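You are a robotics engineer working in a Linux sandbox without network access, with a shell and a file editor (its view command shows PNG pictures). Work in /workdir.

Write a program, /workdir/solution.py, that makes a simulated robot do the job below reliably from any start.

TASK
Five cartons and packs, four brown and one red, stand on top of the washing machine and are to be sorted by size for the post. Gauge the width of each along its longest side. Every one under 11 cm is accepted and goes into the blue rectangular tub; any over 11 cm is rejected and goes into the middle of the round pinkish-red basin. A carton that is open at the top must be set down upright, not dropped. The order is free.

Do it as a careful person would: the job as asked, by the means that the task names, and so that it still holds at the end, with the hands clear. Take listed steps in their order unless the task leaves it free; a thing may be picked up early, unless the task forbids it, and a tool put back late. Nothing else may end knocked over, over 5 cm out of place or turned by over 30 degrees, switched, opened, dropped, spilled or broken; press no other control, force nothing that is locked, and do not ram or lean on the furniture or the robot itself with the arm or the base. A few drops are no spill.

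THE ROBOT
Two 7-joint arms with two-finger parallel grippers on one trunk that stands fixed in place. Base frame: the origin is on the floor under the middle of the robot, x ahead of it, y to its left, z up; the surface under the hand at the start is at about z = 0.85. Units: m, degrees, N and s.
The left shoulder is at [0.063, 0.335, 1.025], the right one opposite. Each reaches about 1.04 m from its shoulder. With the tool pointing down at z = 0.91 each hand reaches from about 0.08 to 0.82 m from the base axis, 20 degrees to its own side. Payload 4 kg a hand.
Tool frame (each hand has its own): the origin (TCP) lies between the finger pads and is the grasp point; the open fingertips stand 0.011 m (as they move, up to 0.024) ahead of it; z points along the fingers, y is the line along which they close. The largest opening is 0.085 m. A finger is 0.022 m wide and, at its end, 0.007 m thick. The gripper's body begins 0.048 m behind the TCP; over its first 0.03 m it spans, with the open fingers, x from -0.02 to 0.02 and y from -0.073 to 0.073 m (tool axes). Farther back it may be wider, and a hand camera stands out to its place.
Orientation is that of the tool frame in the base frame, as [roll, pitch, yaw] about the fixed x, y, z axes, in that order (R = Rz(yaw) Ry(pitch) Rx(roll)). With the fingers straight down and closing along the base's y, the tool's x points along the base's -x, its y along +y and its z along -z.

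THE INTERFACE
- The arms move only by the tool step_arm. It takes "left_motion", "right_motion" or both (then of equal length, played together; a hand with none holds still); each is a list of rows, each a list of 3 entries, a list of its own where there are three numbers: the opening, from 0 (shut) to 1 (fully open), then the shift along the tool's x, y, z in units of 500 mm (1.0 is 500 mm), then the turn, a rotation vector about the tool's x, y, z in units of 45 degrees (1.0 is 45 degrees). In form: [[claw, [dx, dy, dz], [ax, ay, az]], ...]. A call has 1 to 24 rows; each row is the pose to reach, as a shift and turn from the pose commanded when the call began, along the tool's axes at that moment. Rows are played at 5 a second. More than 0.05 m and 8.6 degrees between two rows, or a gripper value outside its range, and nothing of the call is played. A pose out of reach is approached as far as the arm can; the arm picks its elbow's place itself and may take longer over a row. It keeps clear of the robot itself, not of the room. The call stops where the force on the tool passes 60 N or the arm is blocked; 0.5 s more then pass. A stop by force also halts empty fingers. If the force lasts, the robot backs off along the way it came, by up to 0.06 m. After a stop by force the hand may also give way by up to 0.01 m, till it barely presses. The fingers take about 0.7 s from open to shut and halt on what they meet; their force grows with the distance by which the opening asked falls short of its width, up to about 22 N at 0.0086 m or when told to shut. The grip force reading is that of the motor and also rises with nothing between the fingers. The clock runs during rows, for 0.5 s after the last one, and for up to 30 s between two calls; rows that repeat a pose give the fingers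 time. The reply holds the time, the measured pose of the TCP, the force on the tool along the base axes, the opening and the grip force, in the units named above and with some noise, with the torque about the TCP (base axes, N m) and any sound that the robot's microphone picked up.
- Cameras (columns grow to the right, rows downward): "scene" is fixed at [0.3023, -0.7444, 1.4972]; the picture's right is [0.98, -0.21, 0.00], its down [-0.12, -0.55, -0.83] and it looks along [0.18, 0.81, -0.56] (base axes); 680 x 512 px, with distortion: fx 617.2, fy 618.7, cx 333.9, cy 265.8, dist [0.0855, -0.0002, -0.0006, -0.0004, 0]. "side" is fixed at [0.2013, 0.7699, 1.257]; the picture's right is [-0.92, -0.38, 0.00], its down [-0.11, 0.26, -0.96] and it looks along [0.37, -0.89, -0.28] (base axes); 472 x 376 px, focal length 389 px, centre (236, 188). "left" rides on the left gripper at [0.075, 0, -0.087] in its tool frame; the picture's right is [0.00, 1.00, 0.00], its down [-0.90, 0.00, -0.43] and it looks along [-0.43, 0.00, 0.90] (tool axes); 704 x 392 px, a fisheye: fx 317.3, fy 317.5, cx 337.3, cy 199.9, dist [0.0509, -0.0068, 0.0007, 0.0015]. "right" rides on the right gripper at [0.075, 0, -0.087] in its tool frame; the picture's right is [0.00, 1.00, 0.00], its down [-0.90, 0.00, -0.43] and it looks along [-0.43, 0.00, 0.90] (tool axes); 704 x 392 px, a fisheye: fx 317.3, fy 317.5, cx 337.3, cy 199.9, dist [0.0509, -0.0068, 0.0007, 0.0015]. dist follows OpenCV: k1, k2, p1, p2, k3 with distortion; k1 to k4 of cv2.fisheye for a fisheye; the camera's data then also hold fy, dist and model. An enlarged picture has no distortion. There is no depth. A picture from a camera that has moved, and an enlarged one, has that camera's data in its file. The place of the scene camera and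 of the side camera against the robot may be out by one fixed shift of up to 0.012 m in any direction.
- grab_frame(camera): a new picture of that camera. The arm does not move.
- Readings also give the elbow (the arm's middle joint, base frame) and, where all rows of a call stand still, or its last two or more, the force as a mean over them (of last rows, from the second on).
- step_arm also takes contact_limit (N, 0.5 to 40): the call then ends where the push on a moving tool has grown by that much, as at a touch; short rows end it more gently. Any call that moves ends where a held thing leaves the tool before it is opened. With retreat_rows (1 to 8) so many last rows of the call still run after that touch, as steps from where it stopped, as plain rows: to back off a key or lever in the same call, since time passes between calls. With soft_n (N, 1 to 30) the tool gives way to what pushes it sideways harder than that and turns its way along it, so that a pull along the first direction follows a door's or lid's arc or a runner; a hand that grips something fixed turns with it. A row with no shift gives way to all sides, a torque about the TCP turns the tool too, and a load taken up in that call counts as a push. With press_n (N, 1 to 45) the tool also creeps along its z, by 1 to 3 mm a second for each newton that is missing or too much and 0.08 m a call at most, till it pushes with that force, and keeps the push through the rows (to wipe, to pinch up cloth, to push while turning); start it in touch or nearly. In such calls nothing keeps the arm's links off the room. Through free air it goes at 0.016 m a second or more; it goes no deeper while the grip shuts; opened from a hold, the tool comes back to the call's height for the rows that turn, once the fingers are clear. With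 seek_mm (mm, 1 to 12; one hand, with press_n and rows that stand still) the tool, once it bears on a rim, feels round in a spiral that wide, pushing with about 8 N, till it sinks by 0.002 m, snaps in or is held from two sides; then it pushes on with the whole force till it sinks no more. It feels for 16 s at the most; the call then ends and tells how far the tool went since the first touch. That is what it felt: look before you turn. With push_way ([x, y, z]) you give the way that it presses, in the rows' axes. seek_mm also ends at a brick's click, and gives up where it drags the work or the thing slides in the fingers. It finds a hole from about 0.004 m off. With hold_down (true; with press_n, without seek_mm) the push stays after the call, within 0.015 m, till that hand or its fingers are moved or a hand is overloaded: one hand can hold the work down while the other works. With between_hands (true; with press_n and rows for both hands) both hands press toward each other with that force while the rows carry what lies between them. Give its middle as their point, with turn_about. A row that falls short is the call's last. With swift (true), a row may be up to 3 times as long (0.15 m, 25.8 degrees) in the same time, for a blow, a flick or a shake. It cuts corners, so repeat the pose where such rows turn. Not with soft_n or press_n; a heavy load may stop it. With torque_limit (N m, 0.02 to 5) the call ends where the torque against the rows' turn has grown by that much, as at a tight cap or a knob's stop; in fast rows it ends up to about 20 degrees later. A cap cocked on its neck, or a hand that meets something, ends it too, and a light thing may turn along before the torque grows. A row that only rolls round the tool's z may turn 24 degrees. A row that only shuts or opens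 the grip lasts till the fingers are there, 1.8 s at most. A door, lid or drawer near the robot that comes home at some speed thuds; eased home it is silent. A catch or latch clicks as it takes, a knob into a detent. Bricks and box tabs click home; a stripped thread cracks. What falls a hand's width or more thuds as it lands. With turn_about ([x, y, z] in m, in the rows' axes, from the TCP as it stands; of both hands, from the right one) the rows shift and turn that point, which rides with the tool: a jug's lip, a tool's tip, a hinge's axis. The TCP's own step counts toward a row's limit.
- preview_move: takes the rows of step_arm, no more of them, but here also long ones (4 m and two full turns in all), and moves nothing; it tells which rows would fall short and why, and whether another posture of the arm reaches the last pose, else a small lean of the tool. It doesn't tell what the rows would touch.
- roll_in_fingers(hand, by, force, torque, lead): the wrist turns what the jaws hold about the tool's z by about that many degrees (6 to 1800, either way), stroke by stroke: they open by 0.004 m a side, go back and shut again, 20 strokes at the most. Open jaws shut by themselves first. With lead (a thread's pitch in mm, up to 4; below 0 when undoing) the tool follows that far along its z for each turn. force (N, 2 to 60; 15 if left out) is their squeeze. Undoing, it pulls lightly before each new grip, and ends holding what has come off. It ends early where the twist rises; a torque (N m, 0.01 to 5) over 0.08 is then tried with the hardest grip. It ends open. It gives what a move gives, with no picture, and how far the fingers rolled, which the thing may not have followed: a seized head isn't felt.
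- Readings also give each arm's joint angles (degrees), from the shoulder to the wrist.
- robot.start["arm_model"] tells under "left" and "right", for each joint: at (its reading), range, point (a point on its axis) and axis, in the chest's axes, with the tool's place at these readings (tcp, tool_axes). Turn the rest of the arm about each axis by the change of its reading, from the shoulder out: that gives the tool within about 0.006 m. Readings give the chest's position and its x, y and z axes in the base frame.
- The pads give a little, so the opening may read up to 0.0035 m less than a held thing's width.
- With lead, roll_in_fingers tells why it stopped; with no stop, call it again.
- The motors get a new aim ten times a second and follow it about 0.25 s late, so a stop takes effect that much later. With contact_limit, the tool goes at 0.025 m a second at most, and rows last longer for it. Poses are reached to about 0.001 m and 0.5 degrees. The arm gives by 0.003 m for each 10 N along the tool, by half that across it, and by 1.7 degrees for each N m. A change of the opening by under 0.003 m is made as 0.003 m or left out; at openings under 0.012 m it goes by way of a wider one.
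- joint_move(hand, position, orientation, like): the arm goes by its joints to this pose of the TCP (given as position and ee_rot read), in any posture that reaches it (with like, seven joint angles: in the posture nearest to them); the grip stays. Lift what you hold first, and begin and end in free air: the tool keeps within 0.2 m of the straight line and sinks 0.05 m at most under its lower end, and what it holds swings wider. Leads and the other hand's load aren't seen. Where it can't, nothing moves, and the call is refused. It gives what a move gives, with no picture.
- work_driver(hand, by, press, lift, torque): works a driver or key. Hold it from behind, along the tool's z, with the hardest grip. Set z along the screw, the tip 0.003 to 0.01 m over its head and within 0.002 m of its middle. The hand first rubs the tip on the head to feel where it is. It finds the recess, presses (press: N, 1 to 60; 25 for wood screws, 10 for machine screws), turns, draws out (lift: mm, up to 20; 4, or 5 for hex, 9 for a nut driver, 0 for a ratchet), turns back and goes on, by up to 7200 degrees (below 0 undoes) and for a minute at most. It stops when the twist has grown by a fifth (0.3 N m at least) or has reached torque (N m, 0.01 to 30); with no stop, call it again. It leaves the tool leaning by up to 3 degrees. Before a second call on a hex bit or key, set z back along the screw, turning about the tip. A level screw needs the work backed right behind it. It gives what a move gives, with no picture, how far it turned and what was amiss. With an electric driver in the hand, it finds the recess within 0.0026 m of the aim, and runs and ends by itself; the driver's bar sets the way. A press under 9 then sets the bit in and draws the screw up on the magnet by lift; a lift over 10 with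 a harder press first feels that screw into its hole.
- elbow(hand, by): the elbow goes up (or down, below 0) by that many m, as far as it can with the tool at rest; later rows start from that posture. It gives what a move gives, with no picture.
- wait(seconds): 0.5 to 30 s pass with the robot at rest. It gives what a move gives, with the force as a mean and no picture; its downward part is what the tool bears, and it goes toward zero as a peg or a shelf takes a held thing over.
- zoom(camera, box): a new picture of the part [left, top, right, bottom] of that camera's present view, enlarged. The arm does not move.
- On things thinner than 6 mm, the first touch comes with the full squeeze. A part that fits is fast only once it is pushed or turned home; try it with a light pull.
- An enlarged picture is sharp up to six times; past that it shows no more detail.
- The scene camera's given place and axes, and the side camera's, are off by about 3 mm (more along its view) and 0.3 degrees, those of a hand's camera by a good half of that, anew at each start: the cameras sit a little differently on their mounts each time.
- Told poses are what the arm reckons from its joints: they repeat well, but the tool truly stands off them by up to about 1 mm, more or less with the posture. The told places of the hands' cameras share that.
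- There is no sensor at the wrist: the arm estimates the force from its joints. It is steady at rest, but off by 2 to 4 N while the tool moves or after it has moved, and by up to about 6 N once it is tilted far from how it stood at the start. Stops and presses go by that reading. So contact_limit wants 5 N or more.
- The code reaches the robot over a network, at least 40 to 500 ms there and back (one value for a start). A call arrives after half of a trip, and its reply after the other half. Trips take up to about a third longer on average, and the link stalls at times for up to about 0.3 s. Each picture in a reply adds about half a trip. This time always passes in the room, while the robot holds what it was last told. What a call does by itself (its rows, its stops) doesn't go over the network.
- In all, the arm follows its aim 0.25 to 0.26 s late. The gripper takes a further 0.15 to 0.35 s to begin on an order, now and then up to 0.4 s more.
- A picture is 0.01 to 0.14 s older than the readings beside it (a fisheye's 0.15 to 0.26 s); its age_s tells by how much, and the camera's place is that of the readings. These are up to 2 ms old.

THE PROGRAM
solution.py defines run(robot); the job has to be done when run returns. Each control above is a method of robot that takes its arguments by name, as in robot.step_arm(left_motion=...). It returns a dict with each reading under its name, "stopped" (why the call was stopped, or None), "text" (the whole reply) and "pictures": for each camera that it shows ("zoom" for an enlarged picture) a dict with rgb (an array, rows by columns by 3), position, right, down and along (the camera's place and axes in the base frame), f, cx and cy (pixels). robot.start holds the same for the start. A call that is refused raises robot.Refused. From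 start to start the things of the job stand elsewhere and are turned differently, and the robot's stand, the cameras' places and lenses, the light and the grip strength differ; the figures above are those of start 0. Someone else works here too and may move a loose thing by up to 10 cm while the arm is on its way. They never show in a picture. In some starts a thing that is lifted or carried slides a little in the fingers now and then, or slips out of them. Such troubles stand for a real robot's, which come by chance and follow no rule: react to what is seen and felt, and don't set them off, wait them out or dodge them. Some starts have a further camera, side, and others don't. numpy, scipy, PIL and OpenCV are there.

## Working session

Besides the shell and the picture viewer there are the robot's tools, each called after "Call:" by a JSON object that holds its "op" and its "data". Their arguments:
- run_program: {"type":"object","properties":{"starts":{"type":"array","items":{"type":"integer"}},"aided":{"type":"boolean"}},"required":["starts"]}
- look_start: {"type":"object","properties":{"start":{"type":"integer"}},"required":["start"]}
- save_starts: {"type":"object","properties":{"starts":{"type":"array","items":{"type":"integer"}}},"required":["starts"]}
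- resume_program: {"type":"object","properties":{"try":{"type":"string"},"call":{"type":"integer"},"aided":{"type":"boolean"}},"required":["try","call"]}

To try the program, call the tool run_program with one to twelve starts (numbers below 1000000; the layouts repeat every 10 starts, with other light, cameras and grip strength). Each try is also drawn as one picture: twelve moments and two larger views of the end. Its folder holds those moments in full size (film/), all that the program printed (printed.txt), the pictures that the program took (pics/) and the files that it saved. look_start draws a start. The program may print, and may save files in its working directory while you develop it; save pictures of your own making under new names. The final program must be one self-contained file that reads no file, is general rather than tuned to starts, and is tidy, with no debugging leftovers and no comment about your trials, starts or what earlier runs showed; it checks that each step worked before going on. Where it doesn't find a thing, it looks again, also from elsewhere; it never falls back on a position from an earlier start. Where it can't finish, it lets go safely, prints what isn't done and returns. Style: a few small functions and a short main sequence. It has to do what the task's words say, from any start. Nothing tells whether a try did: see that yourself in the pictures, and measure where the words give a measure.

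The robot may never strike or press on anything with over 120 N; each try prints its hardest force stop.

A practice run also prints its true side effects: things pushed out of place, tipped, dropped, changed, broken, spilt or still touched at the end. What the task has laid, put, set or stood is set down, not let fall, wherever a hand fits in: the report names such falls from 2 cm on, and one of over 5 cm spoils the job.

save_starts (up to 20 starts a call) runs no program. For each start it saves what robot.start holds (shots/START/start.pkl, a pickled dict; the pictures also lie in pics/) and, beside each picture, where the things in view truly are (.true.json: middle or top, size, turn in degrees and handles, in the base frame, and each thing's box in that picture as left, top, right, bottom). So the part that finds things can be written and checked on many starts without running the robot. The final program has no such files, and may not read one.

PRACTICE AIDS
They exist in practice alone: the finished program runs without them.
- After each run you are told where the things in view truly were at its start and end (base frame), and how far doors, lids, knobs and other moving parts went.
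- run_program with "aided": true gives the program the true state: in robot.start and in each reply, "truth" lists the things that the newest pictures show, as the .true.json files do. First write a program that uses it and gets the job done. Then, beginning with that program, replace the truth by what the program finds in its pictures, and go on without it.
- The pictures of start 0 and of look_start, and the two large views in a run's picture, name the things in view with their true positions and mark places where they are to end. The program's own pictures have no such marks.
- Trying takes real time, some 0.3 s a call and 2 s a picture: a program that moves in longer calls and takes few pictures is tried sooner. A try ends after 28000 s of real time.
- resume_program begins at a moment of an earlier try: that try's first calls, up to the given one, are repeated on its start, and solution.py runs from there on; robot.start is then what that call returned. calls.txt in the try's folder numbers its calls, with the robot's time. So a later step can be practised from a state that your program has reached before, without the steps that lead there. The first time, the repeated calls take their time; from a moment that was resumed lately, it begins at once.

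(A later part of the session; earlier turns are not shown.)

Call:
{"op": "run_program", "data": {"starts": [21,22,23,24,25,26,27,30,38,39], "aided": true}}

```text
start 21: the program ran to its end; ended at 341 s after 169 calls; force stops 0; side effects: none; picture: runs/008_start21/film.png
truly, at the start (base frame, m): tea box middle [0.53, -0.045, 0.889], turned 167.0 degrees; plastic basin middle [0.849, 0.177, 0.899], turned -6.0 degrees; bean seed box middle [0.454, 0.218, 0.86], turned 42.0 degrees; plastic tub middle [0.551, -0.218, 0.877], turned -5.0 degrees; pea seed box middle [0.613, 0.196, 0.86], turned -170.0 degrees; carrot seed box middle [0.652, 0.069, 0.86], turned -134.0 degrees; poppy seed parcel middle [0.512, 0.096, 0.884], turned 9.0 degrees; washing machine program dial middle [0.401, -0.023, 0.776], turned to -0.0 degrees (shut 0.0, open 315.0); washing machine power button middle [0.409, -0.178, 0.76], slid to -0.0 (shut 0.0, open 0.002); washing machine start button middle [0.409, -0.283, 0.76], slid to -0.0 (shut 0.0, open 0.002)
truly, at the end (base frame, m): tea box middle [0.852, 0.177, 0.905], turned 168.0 degrees; plastic basin middle [0.852, 0.178, 0.899], turned -6.0 degrees; bean seed box middle [0.505, -0.214, 0.884], turned -5.0 degrees; plastic tub middle [0.554, -0.219, 0.877], turned -5.0 degrees; pea seed box middle [0.507, -0.215, 0.864], turned 175.0 degrees; carrot seed box middle [0.561, -0.22, 0.864], turned 175.0 degrees; poppy seed parcel middle [0.615, -0.224, 0.888], turned 85.0 degrees; bottle cap middle [0.77, -0.388, 1.064], turned -20.0 degrees; small water bottle middle [0.77, -0.388, 0.964], turned -20.0 degrees; paper cup middle [0.74, -0.235, 0.898], turned -10.0 degrees; washing machine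 start button middle [0.409, -0.283, 0.76], slid to -0.0 (shut 0.0, open 0.002); washing machine soap drawer middle [0.492, 0.158, 0.77], slid to 0.0 (shut 0.0, open 0.2); washing machine power button middle [0.409, -0.178, 0.76], slid to -0.0 (shut 0.0, open 0.002); metal trivet middle [0.775, -0.215, 0.854], turned 4.0 degrees
truly, parts that move: washing machine program dial turns from 0 (shut) to 315 (open) degrees: -0 at the start, -0 to -0 on the way, -0 at the end; washing machine power button slides from 0 (shut) to 2 (open) mm: -0 at the start, -0 to -0 on the way, -0 at the end; washing machine start button slides from 0 (shut) to 2 (open) mm: -0 at the start, -0 to -0 on the way, -0 at the end; washing machine soap drawer slides from 0 (shut) to 200 (open) mm: 0 at the start, 0 to 0 on the way, 0 at the end

start 22: the program ran to its end; ended at 382 s after 201 calls; force stops 0; side effects: none; picture: runs/008_start22/film.png
truly, at the start (base frame, m): tea box middle [0.517, -0.047, 0.889], turned -7.0 degrees; plastic basin middle [0.805, 0.12, 0.899], turned 0.0 degrees; bean seed box middle [0.513, 0.2, 0.86], turned -161.0 degrees; plastic tub middle [0.482, -0.209, 0.877], turned 171.0 degrees; pea seed box middle [0.628, 0.279, 0.86], turned 24.0 degrees; carrot seed box middle [0.639, 0.139, 0.86], turned -13.0 degrees; poppy seed parcel middle [0.538, 0.054, 0.884], turned -125.0 degrees; paper cup middle [0.69, -0.185, 0.898], turned -10.0 degrees; bottle cap middle [0.72, -0.338, 1.064], turned -20.0 degrees; small water bottle middle [0.72, -0.338, 0.964], turned -20.0 degrees; washing machine program dial middle [0.351, 0.027, 0.776], turned to -0.0 degrees (shut 0.0, open 315.0); metal trivet middle [0.725, -0.165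, 0.854], turned 4.0 degrees; washing machine soap drawer middle [0.442, 0.208, 0.77], slid to 0.0 (shut 0.0, open 0.2)
truly, at the end (base frame, m): tea box middle [0.804, 0.118, 0.905], turned -16.0 degrees; plastic basin middle [0.804, 0.118, 0.899], turned 0.0 degrees; bean seed box middle [0.435, -0.207, 0.864], turned 172.0 degrees; plastic tub middle [0.481, -0.211, 0.877], turned 172.0 degrees; pea seed box middle [0.49, -0.214, 0.864], turned -8.0 degrees; carrot seed box middle [0.47, -0.212, 0.884], turned -8.0 degrees; poppy seed parcel middle [0.541, -0.222, 0.888], turned -97.0 degrees; bottle cap middle [0.72, -0.338, 1.064], turned -20.0 degrees; small water bottle middle [0.72, -0.338, 0.964], turned -20.0 degrees; paper cup middle [0.69, -0.185, 0.898], turned -10.0 degrees; washing machine soap drawer middle [0.442, 0.208, 0.77], slid to 0.0 (shut 0.0, open 0.2); metal trivet middle [0.725, -0.165, 0.854], turned 4.0 degrees; standing mirror middle [0.846, -0.527, 1.084], turned -92.0 degrees
truly, parts that move: washing machine program dial turns from 0 (shut) to 315 (open) degrees: -0 at the start, -0 to -0 on the way, -0 at the end; washing machine soap drawer slides from 0 (shut) to 200 (open) mm: 0 at the start, 0 to 0 on the way, 0 at the end
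the red carton is not where it was expected
the brown carton is not where it was expected

start 23: the program ran to its end; ended at 419 s after 191 calls; force stops 0; side effects: none; picture: runs/008_start23/film.png
truly, at the start (base frame, m): tea box middle [0.51, -0.114, 0.889], turned -56.0 degrees; plastic basin middle [0.827, -0.046, 0.899], turned 90.0 degrees; bean seed box middle [0.442, 0.181, 0.86], turned 48.0 degrees; plastic tub middle [0.448, -0.301, 0.877], turned 16.0 degrees; pea seed box middle [0.609, 0.164, 0.86], turned -79.0 degrees; carrot seed box middle [0.612, 0.04, 0.86], turned -107.0 degrees; poppy seed parcel middle [0.617, -0.047, 0.884], turned -90.0 degrees; washing machine program dial middle [0.351, -0.073, 0.776], turned to -0.0 degrees (shut 0.0, open 315.0); paper cup middle [0.69, -0.285, 0.898], turned -10.0 degrees; washing machine start button middle [0.359, -0.333, 0.76], slid to -0.0 (shut 0.0, open 0.002); metal trivet middle [0.725, -0.265, 0.854], turned 4.0 degrees; bottle cap middle [0.72, -0.438, 1.064], turned -20.0 degrees; washing machine soap drawer middle [0.442, 0.108, 0.77], slid to 0.0 (shut 0.0, open 0.2); small water bottle middle [0.72, -0.438, 0.964], turned -20.0 degrees
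truly, at the end (base frame, m): tea box middle [0.833, -0.048, 0.905], turned -159.0 degrees; plastic basin middle [0.832, -0.047, 0.899], turned 90.0 degrees; bean seed box middle [0.401, -0.316, 0.864], turned 16.0 degrees; plastic tub middle [0.448, -0.301, 0.877], turned 16.0 degrees; pea seed box middle [0.435, -0.306, 0.884], turned -164.0 degrees; carrot seed box middle [0.456, -0.3, 0.864], turned 16.0 degrees; poppy seed parcel middle [0.507, -0.285, 0.888], turned -74.0 degrees; bottle cap middle [0.72, -0.438, 1.064], turned -20.0 degrees; small water bottle middle [0.72, -0.438, 0.964], turned -20.0 degrees; paper cup middle [0.69, -0.285, 0.898], turned -10.0 degrees; metal trivet middle [0.725, -0.265, 0.854], turned 4.0 degrees; washing machine start button middle [0.359, -0.333, 0.76], slid to -0.0 (shut 0.0, open 0.002); washing machine soap drawer middle [0.442, 0.108, 0.77], slid to 0.0 (shut 0.0, open 0.2)
truly, parts that move: washing machine program dial turns from 0 (shut) to 315 (open) degrees: -0 at the start, -0 to -0 on the way, -0 at the end; washing machine start button slides from 0 (shut) to 2 (open) mm: -0 at the start, -0 to -0 on the way, -0 at the end; washing machine soap drawer slides from 0 (shut) to 200 (open) mm: 0 at the start, 0 to 0 on the way, 0 at the end
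the red carton is not where it was expected

start 24: the program ran to its end; ended at 398 s after 166 calls; force stops 0; side effects: none; picture: runs/008_start24/film.png
truly, at the start (base frame, m): tea box middle [0.554, -0.07, 0.889], turned -178.0 degrees; plastic basin middle [0.805, 0.07, 0.899], turned 0.0 degrees; bean seed box middle [0.536, 0.226, 0.86], turned 172.0 degrees; plastic tub middle [0.498, -0.223, 0.877], turned 9.0 degrees; pea seed box middle [0.631, 0.189, 0.86], turned 24.0 degrees; carrot seed box middle [0.611, 0.052, 0.86], turned 69.0 degrees; poppy seed parcel middle [0.475, 0.053, 0.884], turned 95.0 degrees; paper cup middle [0.69, -0.235, 0.898], turned -10.0 degrees; washing machine program dial middle [0.351, -0.023, 0.776], turned to -0.0 degrees (shut 0.0, open 315.0); metal trivet middle [0.725, -0.215, 0.854], turned 4.0 degrees; bottle cap middle [0.72, -0.388, 1.064], turned -20.0 degrees; small water bottle middle [0.72, -0.388, 0.964], turned -20.0 degrees; washing machine soap drawer middle [0.442, 0.158, 0.77], slid to 0.0 (shut 0.0, open 0.2)
truly, at the end (base frame, m): tea box middle [0.806, 0.069, 0.905], turned 160.0 degrees; plastic basin middle [0.806, 0.069, 0.899], turned 0.0 degrees; bean seed box middle [0.435, -0.234, 0.864], turned -169.0 degrees; plastic tub middle [0.488, -0.224, 0.877], turned 9.0 degrees; pea seed box middle [0.493, -0.225, 0.864], turned 10.0 degrees; carrot seed box middle [0.474, -0.228, 0.884], turned 9.0 degrees; poppy seed parcel middle [0.549, -0.215, 0.888], turned 100.0 degrees; bottle cap middle [0.72, -0.388, 1.064], turned -20.0 degrees; small water bottle middle [0.72, -0.388, 0.964], turned -20.0 degrees; paper cup middle [0.69, -0.235, 0.898], turned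 -10.0 degrees; metal trivet middle [0.725, -0.215, 0.854], turned 4.0 degrees; washing machine soap drawer middle [0.442, 0.158, 0.77], slid to 0.0 (shut 0.0, open 0.2)
truly, parts that move: washing machine program dial turns from 0 (shut) to 315 (open) degrees: -0 at the start, -0 to -0 on the way, -0 at the end; washing machine soap drawer slides from 0 (shut) to 200 (open) mm: 0 at the start, 0 to 0 on the way, 0 at the end; washing machine drum turns from 0 (shut) to 120 (open) degrees: 0 at the start, 0 to 0 on the way, 0 at the end

start 25: the program ran to its end; ended at 338 s after 179 calls; force stops 0; side effects: none; picture: runs/008_start25/film.png
truly, at the start (base frame, m): tea box middle [0.602, -0.097, 0.889], turned 95.0 degrees; plastic basin middle [0.803, -0.008, 0.899], turned -84.0 degrees; bean seed box middle [0.416, 0.101, 0.86], turned 82.0 degrees; plastic tub middle [0.471, -0.309, 0.877], turned 176.0 degrees; pea seed box middle [0.517, 0.194, 0.86], turned -87.0 degrees; carrot seed box middle [0.591, 0.056, 0.86], turned -171.0 degrees; poppy seed parcel middle [0.475, -0.031, 0.884], turned -141.0 degrees; washing machine soap drawer middle [0.442, 0.108, 0.77], slid to 0.0 (shut 0.0, open 0.2); washing machine program dial middle [0.351, -0.073, 0.776], turned to -0.0 degrees (shut 0.0, open 315.0)
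truly, at the end (base frame, m): tea box middle [0.806, -0.013, 0.905], turned 23.0 degrees; plastic basin middle [0.806, -0.012, 0.899], turned -85.0 degrees; bean seed box middle [0.475, -0.312, 0.864], turned 176.0 degrees; plastic tub middle [0.471, -0.309, 0.877], turned 177.0 degrees; pea seed box middle [0.416, -0.309, 0.884], turned -4.0 degrees; carrot seed box middle [0.422, -0.308, 0.864], turned -4.0 degrees; poppy seed parcel middle [0.529, -0.317, 0.888], turned -94.0 degrees; washing machine power button middle [0.359, -0.228, 0.76], slid to -0.0 (shut 0.0, open 0.002); washing machine program dial middle [0.351, -0.073, 0.776], turned to -0.0 degrees (shut 0.0, open 315.0); washing machine start button middle [0.359, -0.333, 0.76], slid to -0.0 (shut 0.0, open 0.002); paper cup middle [0.69, -0.285, 0.898], turned -10.0 degrees; metal trivet middle [0.725, -0.265, 0.854], turned 4.0 degrees; bottle cap middle [0.72, -0.438, 1.064], turned -20.0 degrees; small water bottle middle [0.72, -0.438, 0.964], turned -20.0 degrees; washing machine soap drawer middle [0.442, 0.108, 0.77], slid to 0.0 (shut 0.0, open 0.2)
truly, parts that move: washing machine soap drawer slides from 0 (shut) to 200 (open) mm: 0 at the start, 0 to 0 on the way, 0 at the end; washing machine program dial turns from 0 (shut) to 315 (open) degrees: -0 at the start, -0 to -0 on the way, -0 at the end; washing machine power button slides from 0 (shut) to 2 (open) mm: -0 at the start, -0 to -0 on the way, -0 at the end; washing machine start button slides from 0 (shut) to 2 (open) mm: -0 at the start, -0 to -0 on the way, -0 at the end
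the brown carton is not where it was expected
the left hand did not get there (out of reach)
the left hand did not get there (out of reach)
the left hand did not get there (out of reach)
the left hand did not get there (out of reach)
the left hand did not get there (out of reach)
the left hand did not get there (out of reach)
the left hand did not get there (out of reach)
the left hand did not get there (out of reach)
the left hand did not get there (out of reach)
the left hand did not get there (out of reach)
the left hand did not get there (out of reach)
the left hand did not get there (out of reach)
the left hand did not get there (out of reach)
the left hand did not get there (out of reach)

start 26: the program ran to its end; ended at 65 s after 61 calls; force stops 0; side effects: none; picture: runs/008_start26/film.png
truly, at the start (base frame, m): tea box middle [0.578, -0.033, 0.889], turned -160.0 degrees; plastic basin middle [0.802, 0.065, 0.899], turned 179.0 degrees; bean seed box middle [0.506, 0.205, 0.86], turned -166.0 degrees; plastic tub middle [0.549, -0.23, 0.877], turned 83.0 degrees; pea seed box middle [0.595, 0.24, 0.86], turned 81.0 degrees; carrot seed box middle [0.59, 0.1, 0.86], turned -103.0 degrees; poppy seed parcel middle [0.484, 0.088, 0.884], turned 2.0 degrees; washing machine soap drawer middle [0.492, 0.158, 0.77], slid to 0.0 (shut 0.0, open 0.2); washing machine program dial middle [0.401, -0.023, 0.776], turned to -0.0 degrees (shut 0.0, open 315.0)
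truly, at the end (base frame, m): tea box middle [0.578, -0.033, 0.889], turned -160.0 degrees; plastic basin middle [0.802, 0.065, 0.899], turned 179.0 degrees; bean seed box middle [0.506, 0.205, 0.86], turned -166.0 degrees; plastic tub middle [0.549, -0.23, 0.877], turned 83.0 degrees; pea seed box middle [0.595, 0.24, 0.86], turned 81.0 degrees; carrot seed box middle [0.59, 0.1, 0.86], turned -103.0 degrees; poppy seed parcel middle [0.484, 0.088, 0.884], turned 2.0 degrees; washing machine start button middle [0.409, -0.283, 0.76], slid to -0.0 (shut 0.0, open 0.002); washing machine soap drawer middle [0.492, 0.158, 0.77], slid to 0.0 (shut 0.0, open 0.2); washing machine program dial middle [0.401, -0.023, 0.776], turned to -0.0 degrees (shut 0.0, open 315.0); bottle cap middle [0.77, -0.388, 1.064], turned -20.0 degrees; washing machine power button middle [0.409, -0.178, 0.76], slid to -0.0 (shut 0.0, open 0.002)
truly, parts that move: washing machine soap drawer slides from 0 (shut) to 200 (open) mm: 0 at the start, 0 to 0 on the way, 0 at the end; washing machine program dial turns from 0 (shut) to 315 (open) degrees: -0 at the start, -0 to -0 on the way, -0 at the end; washing machine start button slides from 0 (shut) to 2 (open) mm: -0 at the start, -0 to -0 on the way, -0 at the end; washing machine power button slides from 0 (shut) to 2 (open) mm: -0 at the start, -0 to -0 on the way, -0 at the end
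the right hand did not get there (out of reach)
the right hand did not get there (out of reach)
the right hand did not get there (out of reach)
the right hand did not get there (out of reach)
the right hand did not get there (out of reach)
the right hand did not get there (out of reach)
the right hand did not get there (out of reach)
the right hand did not get there (out of reach)
the right hand did not get there (out of reach)
the right hand did not get there (out of reach)
the right hand did not get there (out of reach)
the right hand did not get there (out of reach)
the right hand did not get there (out of reach)
the right hand did not get there (out of reach)
the right hand did not get there (out of reach)
the right hand did not get there (out of reach)
the right hand did not get there (out of reach)
the right hand did not get there (out of reach)
the right hand did not get there (out of reach)
the right hand did not get there (out of reach)
not done: 1 red of 1 not sorted
not done: 4 brown of 4 not sorted

start 27: the program ran to its end; ended at 445 s after 218 calls; force stops 0; side effects: none; picture: runs/008_start27/film.png
truly, at the start (base frame, m): tea box middle [0.54, -0.02, 0.889], turned 0.0 degrees; plastic basin middle [0.852, 0.201, 0.899], turned 94.0 degrees; bean seed box middle [0.534, 0.212, 0.86], turned 10.0 degrees; plastic tub middle [0.56, -0.162, 0.877], turned 9.0 degrees; pea seed box middle [0.625, 0.265, 0.86], turned 94.0 degrees; carrot seed box middle [0.717, -0.02, 0.86], turned -107.0 degrees; poppy seed parcel middle [0.501, 0.078, 0.884], turned -55.0 degrees; washing machine program dial middle [0.401, 0.027, 0.776], turned to -0.0 degrees (shut 0.0, open 315.0)
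truly, at the end (base frame, m): tea box middle [0.858, 0.202, 0.905], turned -10.0 degrees; plastic basin middle [0.857, 0.202, 0.899], turned 94.0 degrees; bean seed box middle [0.515, -0.173, 0.864], turned 9.0 degrees; plastic tub middle [0.561, -0.164, 0.877], turned 9.0 degrees; pea seed box middle [0.571, -0.165, 0.864], turned -172.0 degrees; carrot seed box middle [0.547, -0.167, 0.884], turned -171.0 degrees; poppy seed parcel middle [0.622, -0.155, 0.888], turned -82.0 degrees; bottle cap middle [0.77, -0.338, 1.064], turned -20.0 degrees; small water bottle middle [0.77, -0.338, 0.964], turned -20.0 degrees; paper cup middle [0.74, -0.185, 0.898], turned -10.0 degrees; washing machine soap drawer middle [0.492, 0.208, 0.77], slid to 0.0 (shut 0.0, open 0.2)
truly, parts that move: washing machine program dial turns from 0 (shut) to 315 (open) degrees: -0 at the start, -0 to -0 on the way, -0 at the end; washing machine soap drawer slides from 0 (shut) to 200 (open) mm: 0 at the start, 0 to 0 on the way, 0 at the end; washing machine start button slides from 0 (shut) to 2 (open) mm: -0 at the start, -0 to -0 on the way, -0 at the end
the left hand did not get there (out of reach)
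the brown carton is not where it was expected

start 30: the program ran to its end; ended at 334 s after 140 calls; force stops 0; side effects: none; picture: runs/008_start30/film.png
truly, at the start (base frame, m): tea box middle [0.476, -0.089, 0.889], turned 156.0 degrees; plastic basin middle [0.806, 0.021, 0.899], turned -85.0 degrees; bean seed box middle [0.492, 0.082, 0.86], turned -166.0 degrees; plastic tub middle [0.49, -0.23, 0.877], turned 0.0 degrees; pea seed box middle [0.563, 0.227, 0.86], turned 1.0 degrees; carrot seed box middle [0.614, 0.053, 0.86], turned -90.0 degrees; poppy seed parcel middle [0.395, 0.079, 0.884], turned 73.0 degrees; paper cup middle [0.69, -0.235, 0.898], turned -10.0 degrees; bottle cap middle [0.72, -0.388, 1.064], turned -20.0 degrees; washing machine program dial middle [0.351, -0.023, 0.776], turned to -0.0 degrees (shut 0.0, open 315.0); small water bottle middle [0.72, -0.388, 0.964], turned -20.0 degrees; metal trivet middle [0.725, -0.215, 0.854], turned 4.0 degrees; washing machine soap drawer middle [0.442, 0.158, 0.77], slid to 0.0 (shut 0.0, open 0.2)
truly, at the end (base frame, m): tea box middle [0.815, 0.021, 0.904], turned 157.0 degrees; plastic basin middle [0.814, 0.02, 0.899], turned -86.0 degrees; bean seed box middle [0.488, -0.23, 0.864], turned -180.0 degrees; plastic tub middle [0.492, -0.23, 0.877], turned 0.0 degrees; pea seed box middle [0.432, -0.23, 0.864], turned 0.0 degrees; carrot seed box middle [0.431, -0.23, 0.884], turned 180.0 degrees; poppy seed parcel middle [0.554, -0.228, 0.888], turned 90.0 degrees; bottle cap middle [0.72, -0.388, 1.064], turned -20.0 degrees; small water bottle middle [0.72, -0.388, 0.964], turned -20.0 degrees; paper cup middle [0.69, -0.235, 0.898], turned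 -10.0 degrees; metal trivet middle [0.725, -0.215, 0.854], turned 4.0 degrees; washing machine soap drawer middle [0.442, 0.158, 0.77], slid to 0.0 (shut 0.0, open 0.2)
truly, parts that move: washing machine program dial turns from 0 (shut) to 315 (open) degrees: -0 at the start, -0 to -0 on the way, -0 at the end; washing machine soap drawer slides from 0 (shut) to 200 (open) mm: 0 at the start, 0 to 0 on the way, 0 at the end

start 38: the program ran to its end; ended at 424 s after 223 calls; force stops 0; side effects: none; picture: runs/008_start38/film.png
truly, at the start (base frame, m): tea box middle [0.493, -0.088, 0.889], turned -3.0 degrees; plastic basin middle [0.841, 0.127, 0.899], turned 86.0 degrees; bean seed box middle [0.477, 0.148, 0.86], turned -114.0 degrees; plastic tub middle [0.514, -0.234, 0.877], turned 177.0 degrees; pea seed box middle [0.576, 0.178, 0.86], turned 180.0 degrees; carrot seed box middle [0.641, 0.032, 0.86], turned 176.0 degrees; poppy seed parcel middle [0.526, 0.054, 0.884], turned 148.0 degrees; washing machine soap drawer middle [0.492, 0.158, 0.77], slid to 0.0 (shut 0.0, open 0.2); washing machine program dial middle [0.401, -0.023, 0.776], turned to -0.0 degrees (shut 0.0, open 315.0); washing machine power button middle [0.409, -0.178, 0.76], slid to -0.0 (shut 0.0, open 0.002)
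truly, at the end (base frame, m): tea box middle [0.839, 0.13, 0.905], turned -15.0 degrees; plastic basin middle [0.84, 0.129, 0.899], turned 86.0 degrees; bean seed box middle [0.497, -0.234, 0.884], turned -3.0 degrees; plastic tub middle [0.515, -0.234, 0.877], turned 177.0 degrees; pea seed box middle [0.461, -0.232, 0.864], turned 177.0 degrees; carrot seed box middle [0.517, -0.236, 0.864], turned 177.0 degrees; poppy seed parcel middle [0.572, -0.238, 0.888], turned 86.0 degrees; washing machine power button middle [0.409, -0.178, 0.76], slid to -0.0 (shut 0.0, open 0.002); washing machine program dial middle [0.401, -0.023, 0.776], turned to -0.0 degrees (shut 0.0, open 315.0); paper cup middle [0.74, -0.235, 0.898], turned -10.0 degrees; washing machine start button middle [0.409, -0.283, 0.76], slid to -0.0 (shut 0.0, open 0.002); metal trivet middle [0.775, -0.215, 0.854], turned 4.0 degrees; bottle cap middle [0.77, -0.388, 1.064], turned -20.0 degrees; small water bottle middle [0.77, -0.388, 0.964], turned -20.0 degrees; washing machine soap drawer middle [0.492, 0.158, 0.77], slid to 0.0 (shut 0.0, open 0.2)
truly, parts that move: washing machine soap drawer slides from 0 (shut) to 200 (open) mm: 0 at the start, 0 to 0 on the way, 0 at the end; washing machine program dial turns from 0 (shut) to 315 (open) degrees: -0 at the start, -0 to -0 on the way, -0 at the end; washing machine power button slides from 0 (shut) to 2 (open) mm: -0 at the start, -0 to -0 on the way, -0 at the end; washing machine start button slides from 0 (shut) to 2 (open) mm: -0 at the start, -0 to -0 on the way, -0 at the end
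the left hand did not get there (out of reach)
the left hand did not get there (out of reach)
the left hand did not get there (out of reach)
the left hand did not get there (out of reach)
the left hand did not get there (out of reach)
the left hand did not get there (out of reach)
the left hand did not get there (out of reach)
the left hand did not get there (out of reach)
the left hand did not get there (out of reach)
the left hand did not get there (out of reach)
the left hand did not get there (out of reach)
the left hand did not get there (out of reach)
the left hand did not get there (out of reach)

start 39: the program ran to its end; ended at 386 s after 170 calls; force stops 0; side effects: none; picture: runs/008_start39/film.png
truly, at the start (base frame, m): tea box middle [0.54, -0.07, 0.889], turned 0.0 degrees; plastic basin middle [0.879, 0.079, 0.899], turned -179.0 degrees; bean seed box middle [0.503, 0.229, 0.86], turned 30.0 degrees; plastic tub middle [0.57, -0.225, 0.877], turned -92.0 degrees; pea seed box middle [0.691, 0.249, 0.86], turned 101.0 degrees; carrot seed box middle [0.645, 0.05, 0.86], turned -157.0 degrees; poppy seed parcel middle [0.519, 0.03, 0.884], turned -63.0 degrees; washing machine power button middle [0.409, -0.178, 0.76], slid to -0.0 (shut 0.0, open 0.002); washing machine start button middle [0.409, -0.283, 0.76], slid to -0.0 (shut 0.0, open 0.002); washing machine program dial middle [0.401, -0.023, 0.776], turned to -0.0 degrees (shut 0.0, open 315.0); paper cup middle [0.74, -0.235, 0.898], turned -10.0 degrees; bottle cap middle [0.77, -0.388, 1.064], turned -20.0 degrees
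truly, at the end (base frame, m): tea box middle [0.877, 0.08, 0.905], turned -18.0 degrees; plastic basin middle [0.877, 0.081, 0.899], turned -179.0 degrees; bean seed box middle [0.572, -0.223, 0.884], turned -94.0 degrees; plastic tub middle [0.57, -0.227, 0.877], turned -93.0 degrees; pea seed box middle [0.571, -0.227, 0.864], turned 86.0 degrees; carrot seed box middle [0.571, -0.222, 0.904], turned 86.0 degrees; poppy seed parcel middle [0.566, -0.288, 0.888], turned -4.0 degrees; bottle cap middle [0.77, -0.388, 1.064], turned -20.0 degrees; small water bottle middle [0.77, -0.388, 0.964], turned -20.0 degrees; paper cup middle [0.74, -0.235, 0.898], turned -10.0 degrees; washing machine start button middle [0.409, -0.283, 0.76], slid to -0.0 (shut 0.0, open 0.002); washing machine soap drawer middle [0.492, 0.158, 0.77], slid to 0.0 (shut 0.0, open 0.2); washing machine power button middle [0.409, -0.178, 0.76], slid to -0.0 (shut 0.0, open 0.002); metal trivet middle [0.775, -0.215, 0.854], turned 4.0 degrees
truly, parts that move: washing machine power button slides from 0 (shut) to 2 (open) mm: -0 at the start, -0 to -0 on the way, -0 at the end; washing machine start button slides from 0 (shut) to 2 (open) mm: -0 at the start, -0 to -0 on the way, -0 at the end; washing machine program dial turns from 0 (shut) to 315 (open) degrees: -0 at the start, -0 to -0 on the way, -0 at the end; washing machine soap drawer slides from 0 (shut) to 200 (open) mm: 0 at the start, 0 to 0 on the way, 0 at the end
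```

```bash
cd /workdir && head -14 runs/008_start26/details.txt | cut -c1-220; head -20 runs/008_start26/calls.txt | cut -c1-250; echo; for s in 25 38 27; do echo == $s; grep -n -m1 -B12 -A8 'did not get' runs/008_start$s/details.txt | cut -c1-220; done
```

```text
        5.4 survey/run l 21 [0.399, 0.1999, 1.1259] ask 0.0850 open 0.0852 sq 0.0 F [-0.2, 0.3, -0.9] 
        9.2 survey/run l 16 [0.399, 0.1582, 1.1433] ask 0.0850 open 0.0852 sq 0.0 F [1.2, -0.2, -1.1] 
       12.8 survey/run l 15 [0.4004, 0.1202, 1.1598] ask 0.0850 open 0.0852 sq 0.1 F [1.0, 1.0, -1.7] 
       13.5 survey/run r 16 [0.3539, -0.4288, 1.1436] ask 0.0850 open 0.0852 sq 0.1 F [-1.6, 0.1, 1.4] 
## the right hand did not get there (out of reach)
       14.3 survey/run l 16 [0.4002, 0.1203, 1.1598] ask 0.0850 open 0.0852 sq 0.0 F [1.1, 0.9, -1.6] 
       15.4 survey/run l 3 [0.3999, 0.1199, 1.1596] ask 0.0850 open 0.0852 sq 0.0 F [1.3, 0.8, 0.0] 
       16.2 survey/run r 16 [0.3529, -0.4289, 1.1425] ask 0.0850 open 0.0852 sq 0.0 F [-2.7, -0.6, 1.4] 
## the right hand did not get there (out of reach)
       16.9 survey/run l 16 [0.3999, 0.1198, 1.1596] ask 0.0850 open 0.0852 sq 0.1 F [1.2, 0.8, 0.0] 
       18.1 survey/run l 3 [0.3998, 0.1197, 1.1609] ask 0.0850 open 0.0852 sq 0.1 F [1.0, 0.9, -0.3] 
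       18.9 survey/run r 16 [0.3525, -0.4283, 1.1408] ask 0.0850 open 0.0852 sq 0.0 F [-2.8, 1.0, 0.8] 
## the right hand did not get there (out of reach)
       19.6 survey/run l 16 [0.3999, 0.1198, 1.1608] ask 0.0850 open 0.0852 sq 0.0 F [0.4, 0.4, 0.4] 
1 5.4 s step_arm
2 9.2 s step_arm
3 12.8 s step_arm
4 13.5 s step_arm
5 14.3 s step_arm
6 15.4 s step_arm
7 16.2 s step_arm
8 16.9 s step_arm
9 18.1 s step_arm
10 18.9 s step_arm
11 19.6 s step_arm
12 20.8 s step_arm
13 21.5 s step_arm
14 22.3 s step_arm
15 23.5 s step_arm
16 24.2 s step_arm
17 25.0 s step_arm
18 26.1 s step_arm
19 26.9 s step_arm
20 27.7 s step_arm

== 25
188-      292.0 touch_down/set_down l 10 [0.4152, -0.3082, 0.9117] ask 0.0670 open 0.0692 sq 9.4 F [-0.1, -0.9, 0.0] 
189-      294.7 touch_down/set_down l 12 [0.4149, -0.3089, 0.8999] ask 0.0670 open 0.0692 sq 9.4 F [1.6, -1.2, 2.1] stopped in row 11 (left hand): the force on the tool changed by as much as was asked; the commanded pose
190-      296.5 jaws/let_go l 4 [0.4148, -0.3089, 0.8998] ask 0.0772 open 0.0776 sq 0.0 F [1.5, -1.2, 0.8] 
191-      298.2 let_go/deliver l 6 [0.4141, -0.3079, 0.9651] ask 0.0772 open 0.0776 sq 0.1 F [-0.1, -0.2, 0.0] 
192-   truth deliver pea seed box [0.415, -0.309, 0.949] -4.0 -> [0.416, -0.309, 0.884] -4.0 tilt 0 [0.874, 0.894]
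193-   look 49 deliver brown xy [ 0.418 -0.31 ] yaw -94 size [70. 50. 20.] base 0.874 | pea seed box err [ 2. -1.] 0.5 shift 0.8/25 agree 0.61
194-## a brown carton of 7.0 cm is in the tub
195-      300.1 jaws/withdraw l 4 [0.4141, -0.308, 0.9648] ask 0.0850 open 0.0851 sq 0.1 F [0.0, -0.2, 0.0] 
196-      301.5 withdraw/run l 4 [0.4139, -0.3052, 0.9902] ask 0.0850 open 0.0851 sq 0.1 F [1.3, 0.2, -0.1] 
197-      303.7 withdraw/run l 21 [0.4118, -0.2654, 1.0046] ask 0.0850 open 0.0851 sq 0.1 F [0.4, -0.2, 0.2] 
198-      305.1 survey/run l 20 [0.4109, -0.2576, 1.0055] ask 0.0850 open 0.0851 sq 0.0 F [0.3, -0.2, 0.3] 
199-      306.2 survey/run l 19 [0.4095, -0.2511, 1.0075] ask 0.0850 open 0.0851 sq 0.0 F [0.5, -1.0, 0.5] 
200:## the left hand did not get there (out of reach)
201-      307.4 survey/run l 19 [0.409, -0.2459, 1.0082] ask 0.0850 open 0.0851 sq 0.0 F [0.6, -0.8, -0.6] 
202-      308.5 survey/run l 19 [0.409, -0.2415, 1.0094] ask 0.0850 open 0.0851 sq 0.2 F [0.8, -0.8, 0.0] 
203-## the left hand did not get there (out of reach)
204-      314.3 survey/run l 19 [0.4077, -0.2357, 1.009] ask 0.0850 open 0.0851 sq 0.1 F [0.8, -0.3, 0.1] 
205-      315.0 survey/run l 19 [0.408, -0.2358, 1.01] ask 0.0850 open 0.0851 sq 0.1 F [0.6, 0.1, 0.2] 
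206-## the left hand did not get there (out of reach)
207-      318.0 survey/run l 19 [0.4076, -0.2293, 1.0103] ask 0.0850 open 0.0851 sq 0.0 F [1.3, -0.3, -0.9] 
208-      319.1 survey/run l 18 [0.407, -0.2298, 1.0108] ask 0.0850 open 0.0851 sq 0.1 F [0.5, 0.4, 0.2] 
== 38
238-      386.1 touch_down/set_down l 10 [0.4941, -0.234, 0.9123] ask 0.0659 open 0.0689 sq 14.2 F [-2.2, 1.4, 0.8] 
239-      389.0 touch_down/set_down l 12 [0.494, -0.2341, 0.8989] ask 0.0659 open 0.0689 sq 14.2 F [-3.3, 0.4, 3.2] stopped in row 11 (left hand): the force on the tool changed by as much as was asked; the commanded pose
240-      390.8 jaws/let_go l 4 [0.494, -0.2341, 0.899] ask 0.0769 open 0.0773 sq 0.1 F [-3.4, 0.6, 2.4] 
241-      392.6 let_go/deliver l 6 [0.4945, -0.2331, 0.966] ask 0.0769 open 0.0773 sq 0.1 F [-2.8, 2.1, 1.2] 
242-   truth deliver bean seed box [0.497, -0.235, 0.952] -3.0 -> [0.497, -0.234, 0.884] -3.0 tilt 0 [0.874, 0.894]
243-   look 60 deliver brown xy [ 0.49  -0.233] yaw -94 size [70. 55. 15.] base 0.874 | bean seed box err [-7.  1.] -0.9 shift 8.4/25 agree 0.61
244-## a brown carton of 7.0 cm is in the tub
245-      394.7 jaws/withdraw l 4 [0.4942, -0.2334, 0.966] ask 0.0850 open 0.0851 sq 0.1 F [-2.8, 2.0, 1.1] 
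246-      396.1 withdraw/run l 4 [0.4942, -0.234, 0.9901] ask 0.0850 open 0.0851 sq 0.1 F [-2.0, 1.1, 0.8] 
247-      398.8 withdraw/run l 21 [0.4764, -0.1632, 1.0224] ask 0.0850 open 0.0851 sq 0.1 F [-2.1, 1.0, 2.1] 
248-      399.7 survey/run l 17 [0.4771, -0.162, 1.0224] ask 0.0850 open 0.0851 sq 0.1 F [-1.7, 1.2, 2.3] 
249-      400.5 survey/run l 17 [0.4772, -0.1622, 1.0222] ask 0.0850 open 0.0851 sq 0.0 F [-2.1, 1.2, 1.8] 
250:## the left hand did not get there (out of reach)
251-      401.6 survey/run l 17 [0.478, -0.1618, 1.0228] ask 0.0850 open 0.0851 sq 0.1 F [-2.9, 0.6, 1.9] 
252-      402.5 survey/run l 17 [0.4778, -0.1614, 1.0216] ask 0.0850 open 0.0851 sq 0.0 F [-1.9, 1.4, 1.1] 
253-## the left hand did not get there (out of reach)
254-      403.4 survey/run l 17 [0.4789, -0.1608, 1.0211] ask 0.0850 open 0.0851 sq 0.0 F [-1.9, 0.5, 2.9] 
255-      404.2 survey/run l 17 [0.4784, -0.1608, 1.0203] ask 0.0850 open 0.0851 sq 0.0 F [-1.7, 0.4, 2.6] 
256-## the left hand did not get there (out of reach)
257-      405.1 survey/run l 17 [0.4793, -0.1603, 1.0207] ask 0.0850 open 0.0851 sq 0.1 F [-2.7, -0.1, 2.4] 
258-      406.0 survey/run l 17 [0.4798, -0.1599, 1.0195] ask 0.0850 open 0.0851 sq 0.1 F [-2.6, -1.1, 2.4] 
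== 27
88-      142.8 reach_for/transfer l 6 [0.6242, 0.2634, 0.8902] ask 0.0850 open 0.0851 sq 0.1 F [-0.8, 0.2, 0.3] 
89-      145.4 reach_for/transfer l 10 [0.6245, 0.264, 0.8755] ask 0.0850 open 0.0851 sq 0.0 F [1.5, 0.1, 0.8] 
90-   look 24 reach_for brown xy [0.626 0.259] yaw 3 size [73. 57. 15.] base 0.850 | pea seed box err [ 1. -6.] -0.8 shift 1.3/10 agree 0.51
91-      147.8 jaws/take l 4 [0.6245, 0.264, 0.8757] ask 0.0722 open 0.0724 sq 0.1 F [1.5, 0.1, 0.8] 
92-      149.2 jaws/clench l 4 [0.6245, 0.264, 0.8757] ask 0.0690 open 0.07 sq 2.3 F [1.5, 0.1, 0.9] 
93-      151.1 jaws/clench l 4 [0.6245, 0.2641, 0.876] ask 0.0658 open 0.0691 sq 10.9 F [1.4, 0.2, 1.7] 
94-      153.7 carry/deliver l 6 [0.6248, 0.2646, 0.9632] ask 0.0658 open 0.0691 sq 11.6 F [-0.5, 0.9, -1.6] 
95-      157.6 carry/deliver l 19 [0.599, 0.0926, 0.9632] ask 0.0658 open 0.0691 sq 11.1 F [-0.5, 0.4, -1.3] 
96-      158.8 carry/put_back l 3 [0.5971, 0.0933, 0.9632] ask 0.0658 open 0.0691 sq 11.0 F [0.6, 0.3, -1.0] 
97-      162.9 carry/put_back l 17 [0.6256, 0.2639, 0.916] ask 0.0658 open 0.0691 sq 11.0 F [1.2, 0.3, -2.1] 
98-      165.1 touch_down/put_back l 8 [0.6241, 0.2641, 0.8897] ask 0.0658 open 0.0691 sq 11.4 F [0.7, 1.1, -1.2] 
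99-      167.9 touch_down/put_back l 12 [0.6241, 0.264, 0.8762] ask 0.0658 open 0.0691 sq 11.1 F [1.6, 1.3, 2.0] stopped in row 11 (left hand): the force on the tool changed by as much as was asked; the commanded pose no
100:## the left hand did not get there (out of reach)
101-      169.7 jaws/withdraw l 4 [0.6242, 0.264, 0.8762] ask 0.0771 open 0.0776 sq 0.0 F [1.8, 1.2, 1.6] 
102-      171.9 withdraw/run l 8 [0.6239, 0.2635, 0.9904] ask 0.0771 open 0.0776 sq 0.1 F [1.0, 0.1, -2.2] 
103-      174.6 withdraw/run l 10 [0.3998, 0.1186, 1.1588] ask 0.0850 open 0.0851 sq 0.1 F [1.9, -0.3, -1.4] 
104-      177.6 survey/run l 11 [0.4001, 0.1204, 1.1597] ask 0.0850 open 0.0851 sq 0.1 F [0.5, 0.1, -1.3] 
105-      180.4 survey/run l 8 [0.4708, 0.3402, 1.1494] ask 0.0850 open 0.0851 sq 0.0 F [0.6, -0.3, 0.0] 
106-survey 28 top [ 0.396 -0.286] missing [0, 0]
107-     tub xy [ 0.562 -0.164] yaw 8 size [200. 140.  55.] base 0.850 | plastic tub err [ 2. -2.] -0.7 
108-     basin xy [0.863 0.203] yaw 68 size [240. 240.  99.] base 0.850 | plastic basin err [6. 1.] -25.8 
```

```bash
cd /workdir && grep -v '^      ' runs/008_start39/details.txt | grep -v 'look.*reach_for' | cut -c1-200
```

```text
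survey 3 top [ 0.395 -0.329] missing [0, 0]
     tub xy [ 0.57  -0.227] yaw 86 size [200. 140.  55.] base 0.850 | plastic tub err [ 0. -2.] -1.6 
     basin xy [0.875 0.079] yaw 115 size [240. 240.  99.] base 0.850 | plastic basin err [-4.  0.] 24.4 
     red xy [ 0.536 -0.068] yaw -0 size [131.  66.  81.] base 0.850 | tea box err [-4.  2.] -0.1 
     brown xy [0.499 0.229] yaw 120 size [70. 52. 16.] base 0.850 | bean seed box err [-4. -0.] 0.3 
     brown xy [0.689 0.249] yaw 191 size [72. 51. 13.] base 0.850 | pea seed box err [-2. -0.] -0.4 
     brown xy [0.518 0.027] yaw 117 size [67. 45. 63.] base 0.850 | poppy seed parcel err [-1. -3.] -0.4 
     brown xy [0.642 0.049] yaw 113 size [70. 49. 15.] base 0.850 | carrot seed box err [-3. -1.] -0.1 
PLAN brown xy [0.518 0.027] yaw 117 size [67. 45. 63.] base 0.850 | poppy seed parcel err [-1. -3.] -0.4 left 180 0 0.022 room 0.015 -> [0.5  0.06] 0.850 cpu 0.6
   truth deliver poppy seed parcel [0.519, 0.03, 0.884] -63.0 -> [0.501, 0.058, 0.884] -63.0 tilt 0 [0.85, 0.918]
   look 7 deliver brown xy [0.498 0.059] yaw 114 size [71. 52. 63.] base 0.851 | poppy seed parcel err [-3.  1.] -2.7 shift 2.5/25 agree 0.76
survey 11 top [ 0.395 -0.329] missing [0, 0]
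     tub xy [ 0.57  -0.227] yaw 86 size [200. 140.  55.] base 0.850 | plastic tub err [-0. -2.] -1.9 
     basin xy [0.874 0.08 ] yaw 117 size [240. 240.  99.] base 0.850 | plastic basin err [-5.  1.] 26.3 
     red xy [ 0.536 -0.068] yaw -0 size [131.  64.  80.] base 0.850 | tea box err [-4.  2.] -0.2 
     brown xy [0.499 0.229] yaw 120 size [70. 52. 17.] base 0.850 | bean seed box err [-4. -0.] 0.1 
     brown xy [0.499 0.057] yaw 116 size [67. 46. 62.] base 0.850 | poppy seed parcel err [-2. -1.] -0.5 
     brown xy [0.688 0.249] yaw 11 size [72. 51. 14.] base 0.850 | pea seed box err [-3. -0.] 0.2 
     brown xy [0.642 0.049] yaw 113 size [69. 49. 15.] base 0.850 | carrot seed box err [-3. -1.] -0.3 
PLAN brown xy [0.499 0.057] yaw 116 size [67. 46. 62.] base 0.850 | poppy seed parcel err [-2. -1.] -0.5 right 90 0 0.022 room 0.018 -> [ 0.5654 -0.2884] 0.854 cpu 0.2
   truth deliver poppy seed parcel [0.501, 0.058, 0.884] -63.0 -> [0.566, -0.289, 0.982] -4.0 tilt 0 [0.948, 1.016]
   look 15 deliver tub xy [ 0.57  -0.225] yaw 86 size [200. 140.  55.] base 0.850 | plastic tub err [ 0. -0.] -1.6 shift 1.4/22 agree 0.92
   truth deliver poppy seed parcel [0.566, -0.289, 0.982] -4.0 -> [0.566, -0.288, 0.888] -4.0 tilt 0 [0.854, 0.922]
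   look 16 deliver brown xy [ 0.565 -0.286] yaw -184 size [73. 51. 62.] base 0.855 | poppy seed parcel err [-1.  2.] 0.2 shift 0.9/25 agree 0.76
## a brown carton of 7.3 cm is in the tub
survey 20 top [ 0.395 -0.329] missing [0, 0]
     tub xy [ 0.571 -0.228] yaw 86 size [200. 140.  55.] base 0.850 | plastic tub err [ 1. -2.] -0.8 
     basin xy [0.876 0.08 ] yaw 116 size [240. 240.  99.] base 0.850 | plastic basin err [-3.  1.] 25.2 
     red xy [ 0.537 -0.068] yaw -0 size [132.  64.  80.] base 0.850 | tea box err [-3.  2.] -0.1 
     brown xy [0.499 0.229] yaw 120 size [70. 51. 17.] base 0.850 | bean seed box err [-4.  0.] 0.3 
     brown xy [0.688 0.249] yaw 11 size [72. 51. 14.] base 0.850 | pea seed box err [-3.  0.] -0.1 
     brown xy [0.643 0.049] yaw 113 size [69. 50. 14.] base 0.850 | carrot seed box err [-2. -1.] 0.1 
     brown xy [ 0.565 -0.286] yaw -184 size [73. 51. 62.] base 0.855 | poppy seed parcel err [-1.  2.] 0.2 packed
PLAN red xy [ 0.537 -0.068] yaw -0 size [132.  64.  80.] base 0.850 | tea box err [-3.  2.] -0.1 left 180 -30 0.014 room 0.005 -> [0.8755 0.0804] 0.865 cpu 0.5
   truth deliver tea box [0.54, -0.07, 0.889] 0.0 -> [0.857, 0.086, 1.002] -18.0 tilt 0 [0.963, 1.042]
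   look 24 deliver basin xy [0.886 0.079] yaw 118 size [240. 240.  99.] base 0.850 | plastic basin err [ 7. -0.] 26.9 shift 11.0/22 agree 0.96
   truth deliver tea box [0.857, 0.086, 1.002] -18.0 -> [0.877, 0.08, 0.905] -18.0 tilt 0 [0.866, 0.944]
   truth deliver plastic basin [0.879, 0.079, 0.899] -179.0 -> [0.877, 0.081, 0.899] -179.0 tilt 0 [0.85, 0.949]
   look 25 deliver red xy [0.879 0.086] yaw -18 size [138.  66.  80.] base 0.871 | tea box err [2. 6.] 0.4 shift 6.6/25 agree 0.68
## a red carton of 13.8 cm is in the basin
survey 29 top [ 0.395 -0.329] missing [0, 0]
     tub xy [ 0.57 -0.23] yaw 86 size [200. 140.  55.] base 0.850 | plastic tub err [ 0. -4.] -1.0 
     basin xy [0.873 0.082] yaw 3 size [240. 240.  99.] base 0.850 | plastic basin err [-4.  1.] 2.0 
     brown xy [0.499 0.229] yaw 120 size [69. 51. 19.] base 0.850 | bean seed box err [-4.  0.] 0.3 
     brown xy [0.688 0.249] yaw 11 size [72. 51. 14.] base 0.850 | pea seed box err [-3. -0.] -0.0 
     brown xy [0.642 0.049] yaw 113 size [69. 49. 14.] base 0.850 | carrot seed box err [-3. -1.] -0.1 
     brown xy [ 0.565 -0.286] yaw -184 size [73. 51. 62.] base 0.855 | poppy seed parcel err [-1.  2.] 0.2 packed
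PLAN brown xy [0.688 0.249] yaw 11 size [72. 51. 14.] base 0.850 | pea seed box err [-3. -0.] -0.0 left 270 20 0.022 room 0.080 -> [ 0.5702 -0.2286] 0.854 cpu 1.3
   truth deliver pea seed box [0.691, 0.249, 0.86] 101.0 -> [0.561, -0.22, 0.978] 85.0 tilt 1 [0.968, 0.988]
   look 33 deliver tub xy [ 0.566 -0.231] yaw 86 size [200. 140.  55.] base 0.850 | plastic tub err [-4. -5.] -1.0 shift 4.5/22 agree 0.94
   truth deliver pea seed box [0.561, -0.22, 0.978] 85.0 -> [0.57, -0.226, 0.864] 86.0 tilt 0 [0.854, 0.874]
   look 34 deliver brown xy [ 0.567 -0.228] yaw -4 size [70. 55. 14.] base 0.855 | pea seed box err [-3. -2.] 0.0 shift 3.2/25 agree 0.38
## a brown carton of 7.0 cm is in the tub
survey 38 top [ 0.395 -0.329] missing [0, 0]
     tub xy [ 0.571 -0.23 ] yaw 86 size [200. 140.  55.] base 0.850 | plastic tub err [ 1. -4.] -0.8 
     basin xy [0.873 0.082] yaw 117 size [240. 240.  99.] base 0.850 | plastic basin err [-4.  1.] 25.5 
     brown xy [0.499 0.229] yaw 120 size [70. 51. 18.] base 0.850 | bean seed box err [-4. -0.] 0.3 
     brown xy [0.643 0.049] yaw 113 size [68. 49. 14.] base 0.850 | carrot seed box err [-2. -1.] -0.4 
     brown xy [ 0.565 -0.286] yaw -184 size [73. 51. 62.] base 0.855 | poppy seed parcel err [-1.  2.] 0.2 packed
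     brown xy [ 0.567 -0.228] yaw -4 size [70. 55. 14.] base 0.855 | pea seed box err [-3. -2.] 0.0 packed
PLAN brown xy [0.499 0.229] yaw 120 size [70. 51. 18.] base 0.850 | bean seed box err [-4. -0.] 0.3 left 90 -20 0.022 room 0.118 -> [ 0.5745 -0.1707] 0.854 cpu 1.4
   truth deliver bean seed box [0.503, 0.229, 0.86] 30.0 -> [0.573, -0.222, 0.949] -93.0 tilt 1 [0.938, 0.959]
   look 42 deliver tub xy [ 0.573 -0.228] yaw 86 size [200. 140.  55.] base 0.850 | plastic tub err [ 3. -2.] -0.5 shift 2.6/22 agree 0.93
   truth deliver bean seed box [0.573, -0.222, 0.949] -93.0 -> [0.572, -0.222, 0.884] -94.0 tilt 0 [0.874, 0.894]
   look 43 deliver brown xy [ 0.573 -0.225] yaw -4 size [70. 52. 18.] base 0.874 | bean seed box err [ 1. -3.] 0.0 shift 1.8/25 agree 0.61
## a brown carton of 7.0 cm is in the tub
survey 47 top [ 0.395 -0.329] missing [0, 0]
     tub xy [ 0.57 -0.23] yaw 86 size [200. 140.  55.] base 0.850 | plastic tub err [ 0. -4.] -1.1 
     basin xy [0.873 0.081] yaw 56 size [240. 240.  99.] base 0.850 | plastic basin err [-4.  0.] -35.0 
     brown xy [0.643 0.049] yaw 113 size [69. 49. 14.] base 0.850 | carrot seed box err [-2. -1.] 0.2 
     brown xy [ 0.565 -0.286] yaw -184 size [73. 51. 62.] base 0.855 | poppy seed parcel err [-1.  2.] 0.2 packed
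     brown xy [ 0.567 -0.228] yaw -4 size [70. 55. 14.] base 0.855 | pea seed box err [-3. -2.] 0.0 packed
     brown xy [ 0.573 -0.225] yaw -4 size [70. 52. 18.] base 0.874 | bean seed box err [ 1. -3.] 0.0 packed
PLAN brown xy [0.643 0.049] yaw 113 size [69. 49. 14.] base 0.850 | carrot seed box err [-2. -1.] 0.2 left 90 -20 0.022 room 0.046 -> [ 0.5708 -0.2204] 0.892 cpu 0.9
   truth deliver carrot seed box [0.645, 0.05, 0.86] -157.0 -> [0.57, -0.222, 0.947] 86.0 tilt 0 [0.937, 0.957]
   look 51 deliver tub xy [ 0.573 -0.228] yaw 86 size [200. 140.  55.] base 0.850 | plastic tub err [ 3. -2.] -0.7 shift 3.5/22 agree 0.92
   truth deliver carrot seed box [0.57, -0.222, 0.947] 86.0 -> [0.571, -0.222, 0.904] 86.0 tilt 0 [0.894, 0.914]
   look 52 deliver brown xy [ 0.573 -0.223] yaw -4 size [70. 52. 14.] base 0.895 | carrot seed box err [ 2. -1.] 0.2 shift 2.0/25 agree 0.65
## a brown carton of 7.0 cm is in the tub
survey 56 top [ 0.395 -0.329] missing [0, 0]
     tub xy [ 0.57 -0.23] yaw 86 size [200. 140.  55.] base 0.850 | plastic tub err [ 0. -3.] -1.0 
     basin xy [0.873 0.082] yaw 116 size [240. 240.  99.] base 0.850 | plastic basin err [-4.  1.] 25.4 
     brown xy [ 0.565 -0.286] yaw -184 size [73. 51. 62.] base 0.855 | poppy seed parcel err [-1.  2.] 0.2 packed
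     brown xy [ 0.567 -0.228] yaw -4 size [70. 55. 14.] base 0.855 | pea seed box err [-4. -1.] 0.0 packed
     brown xy [ 0.573 -0.225] yaw -4 size [70. 52. 18.] base 0.874 | bean seed box err [ 1. -2.] 0.0 packed
     brown xy [ 0.573 -0.223] yaw -4 size [70. 52. 14.] base 0.895 | carrot seed box err [ 2. -1.] 0.2 packed
```

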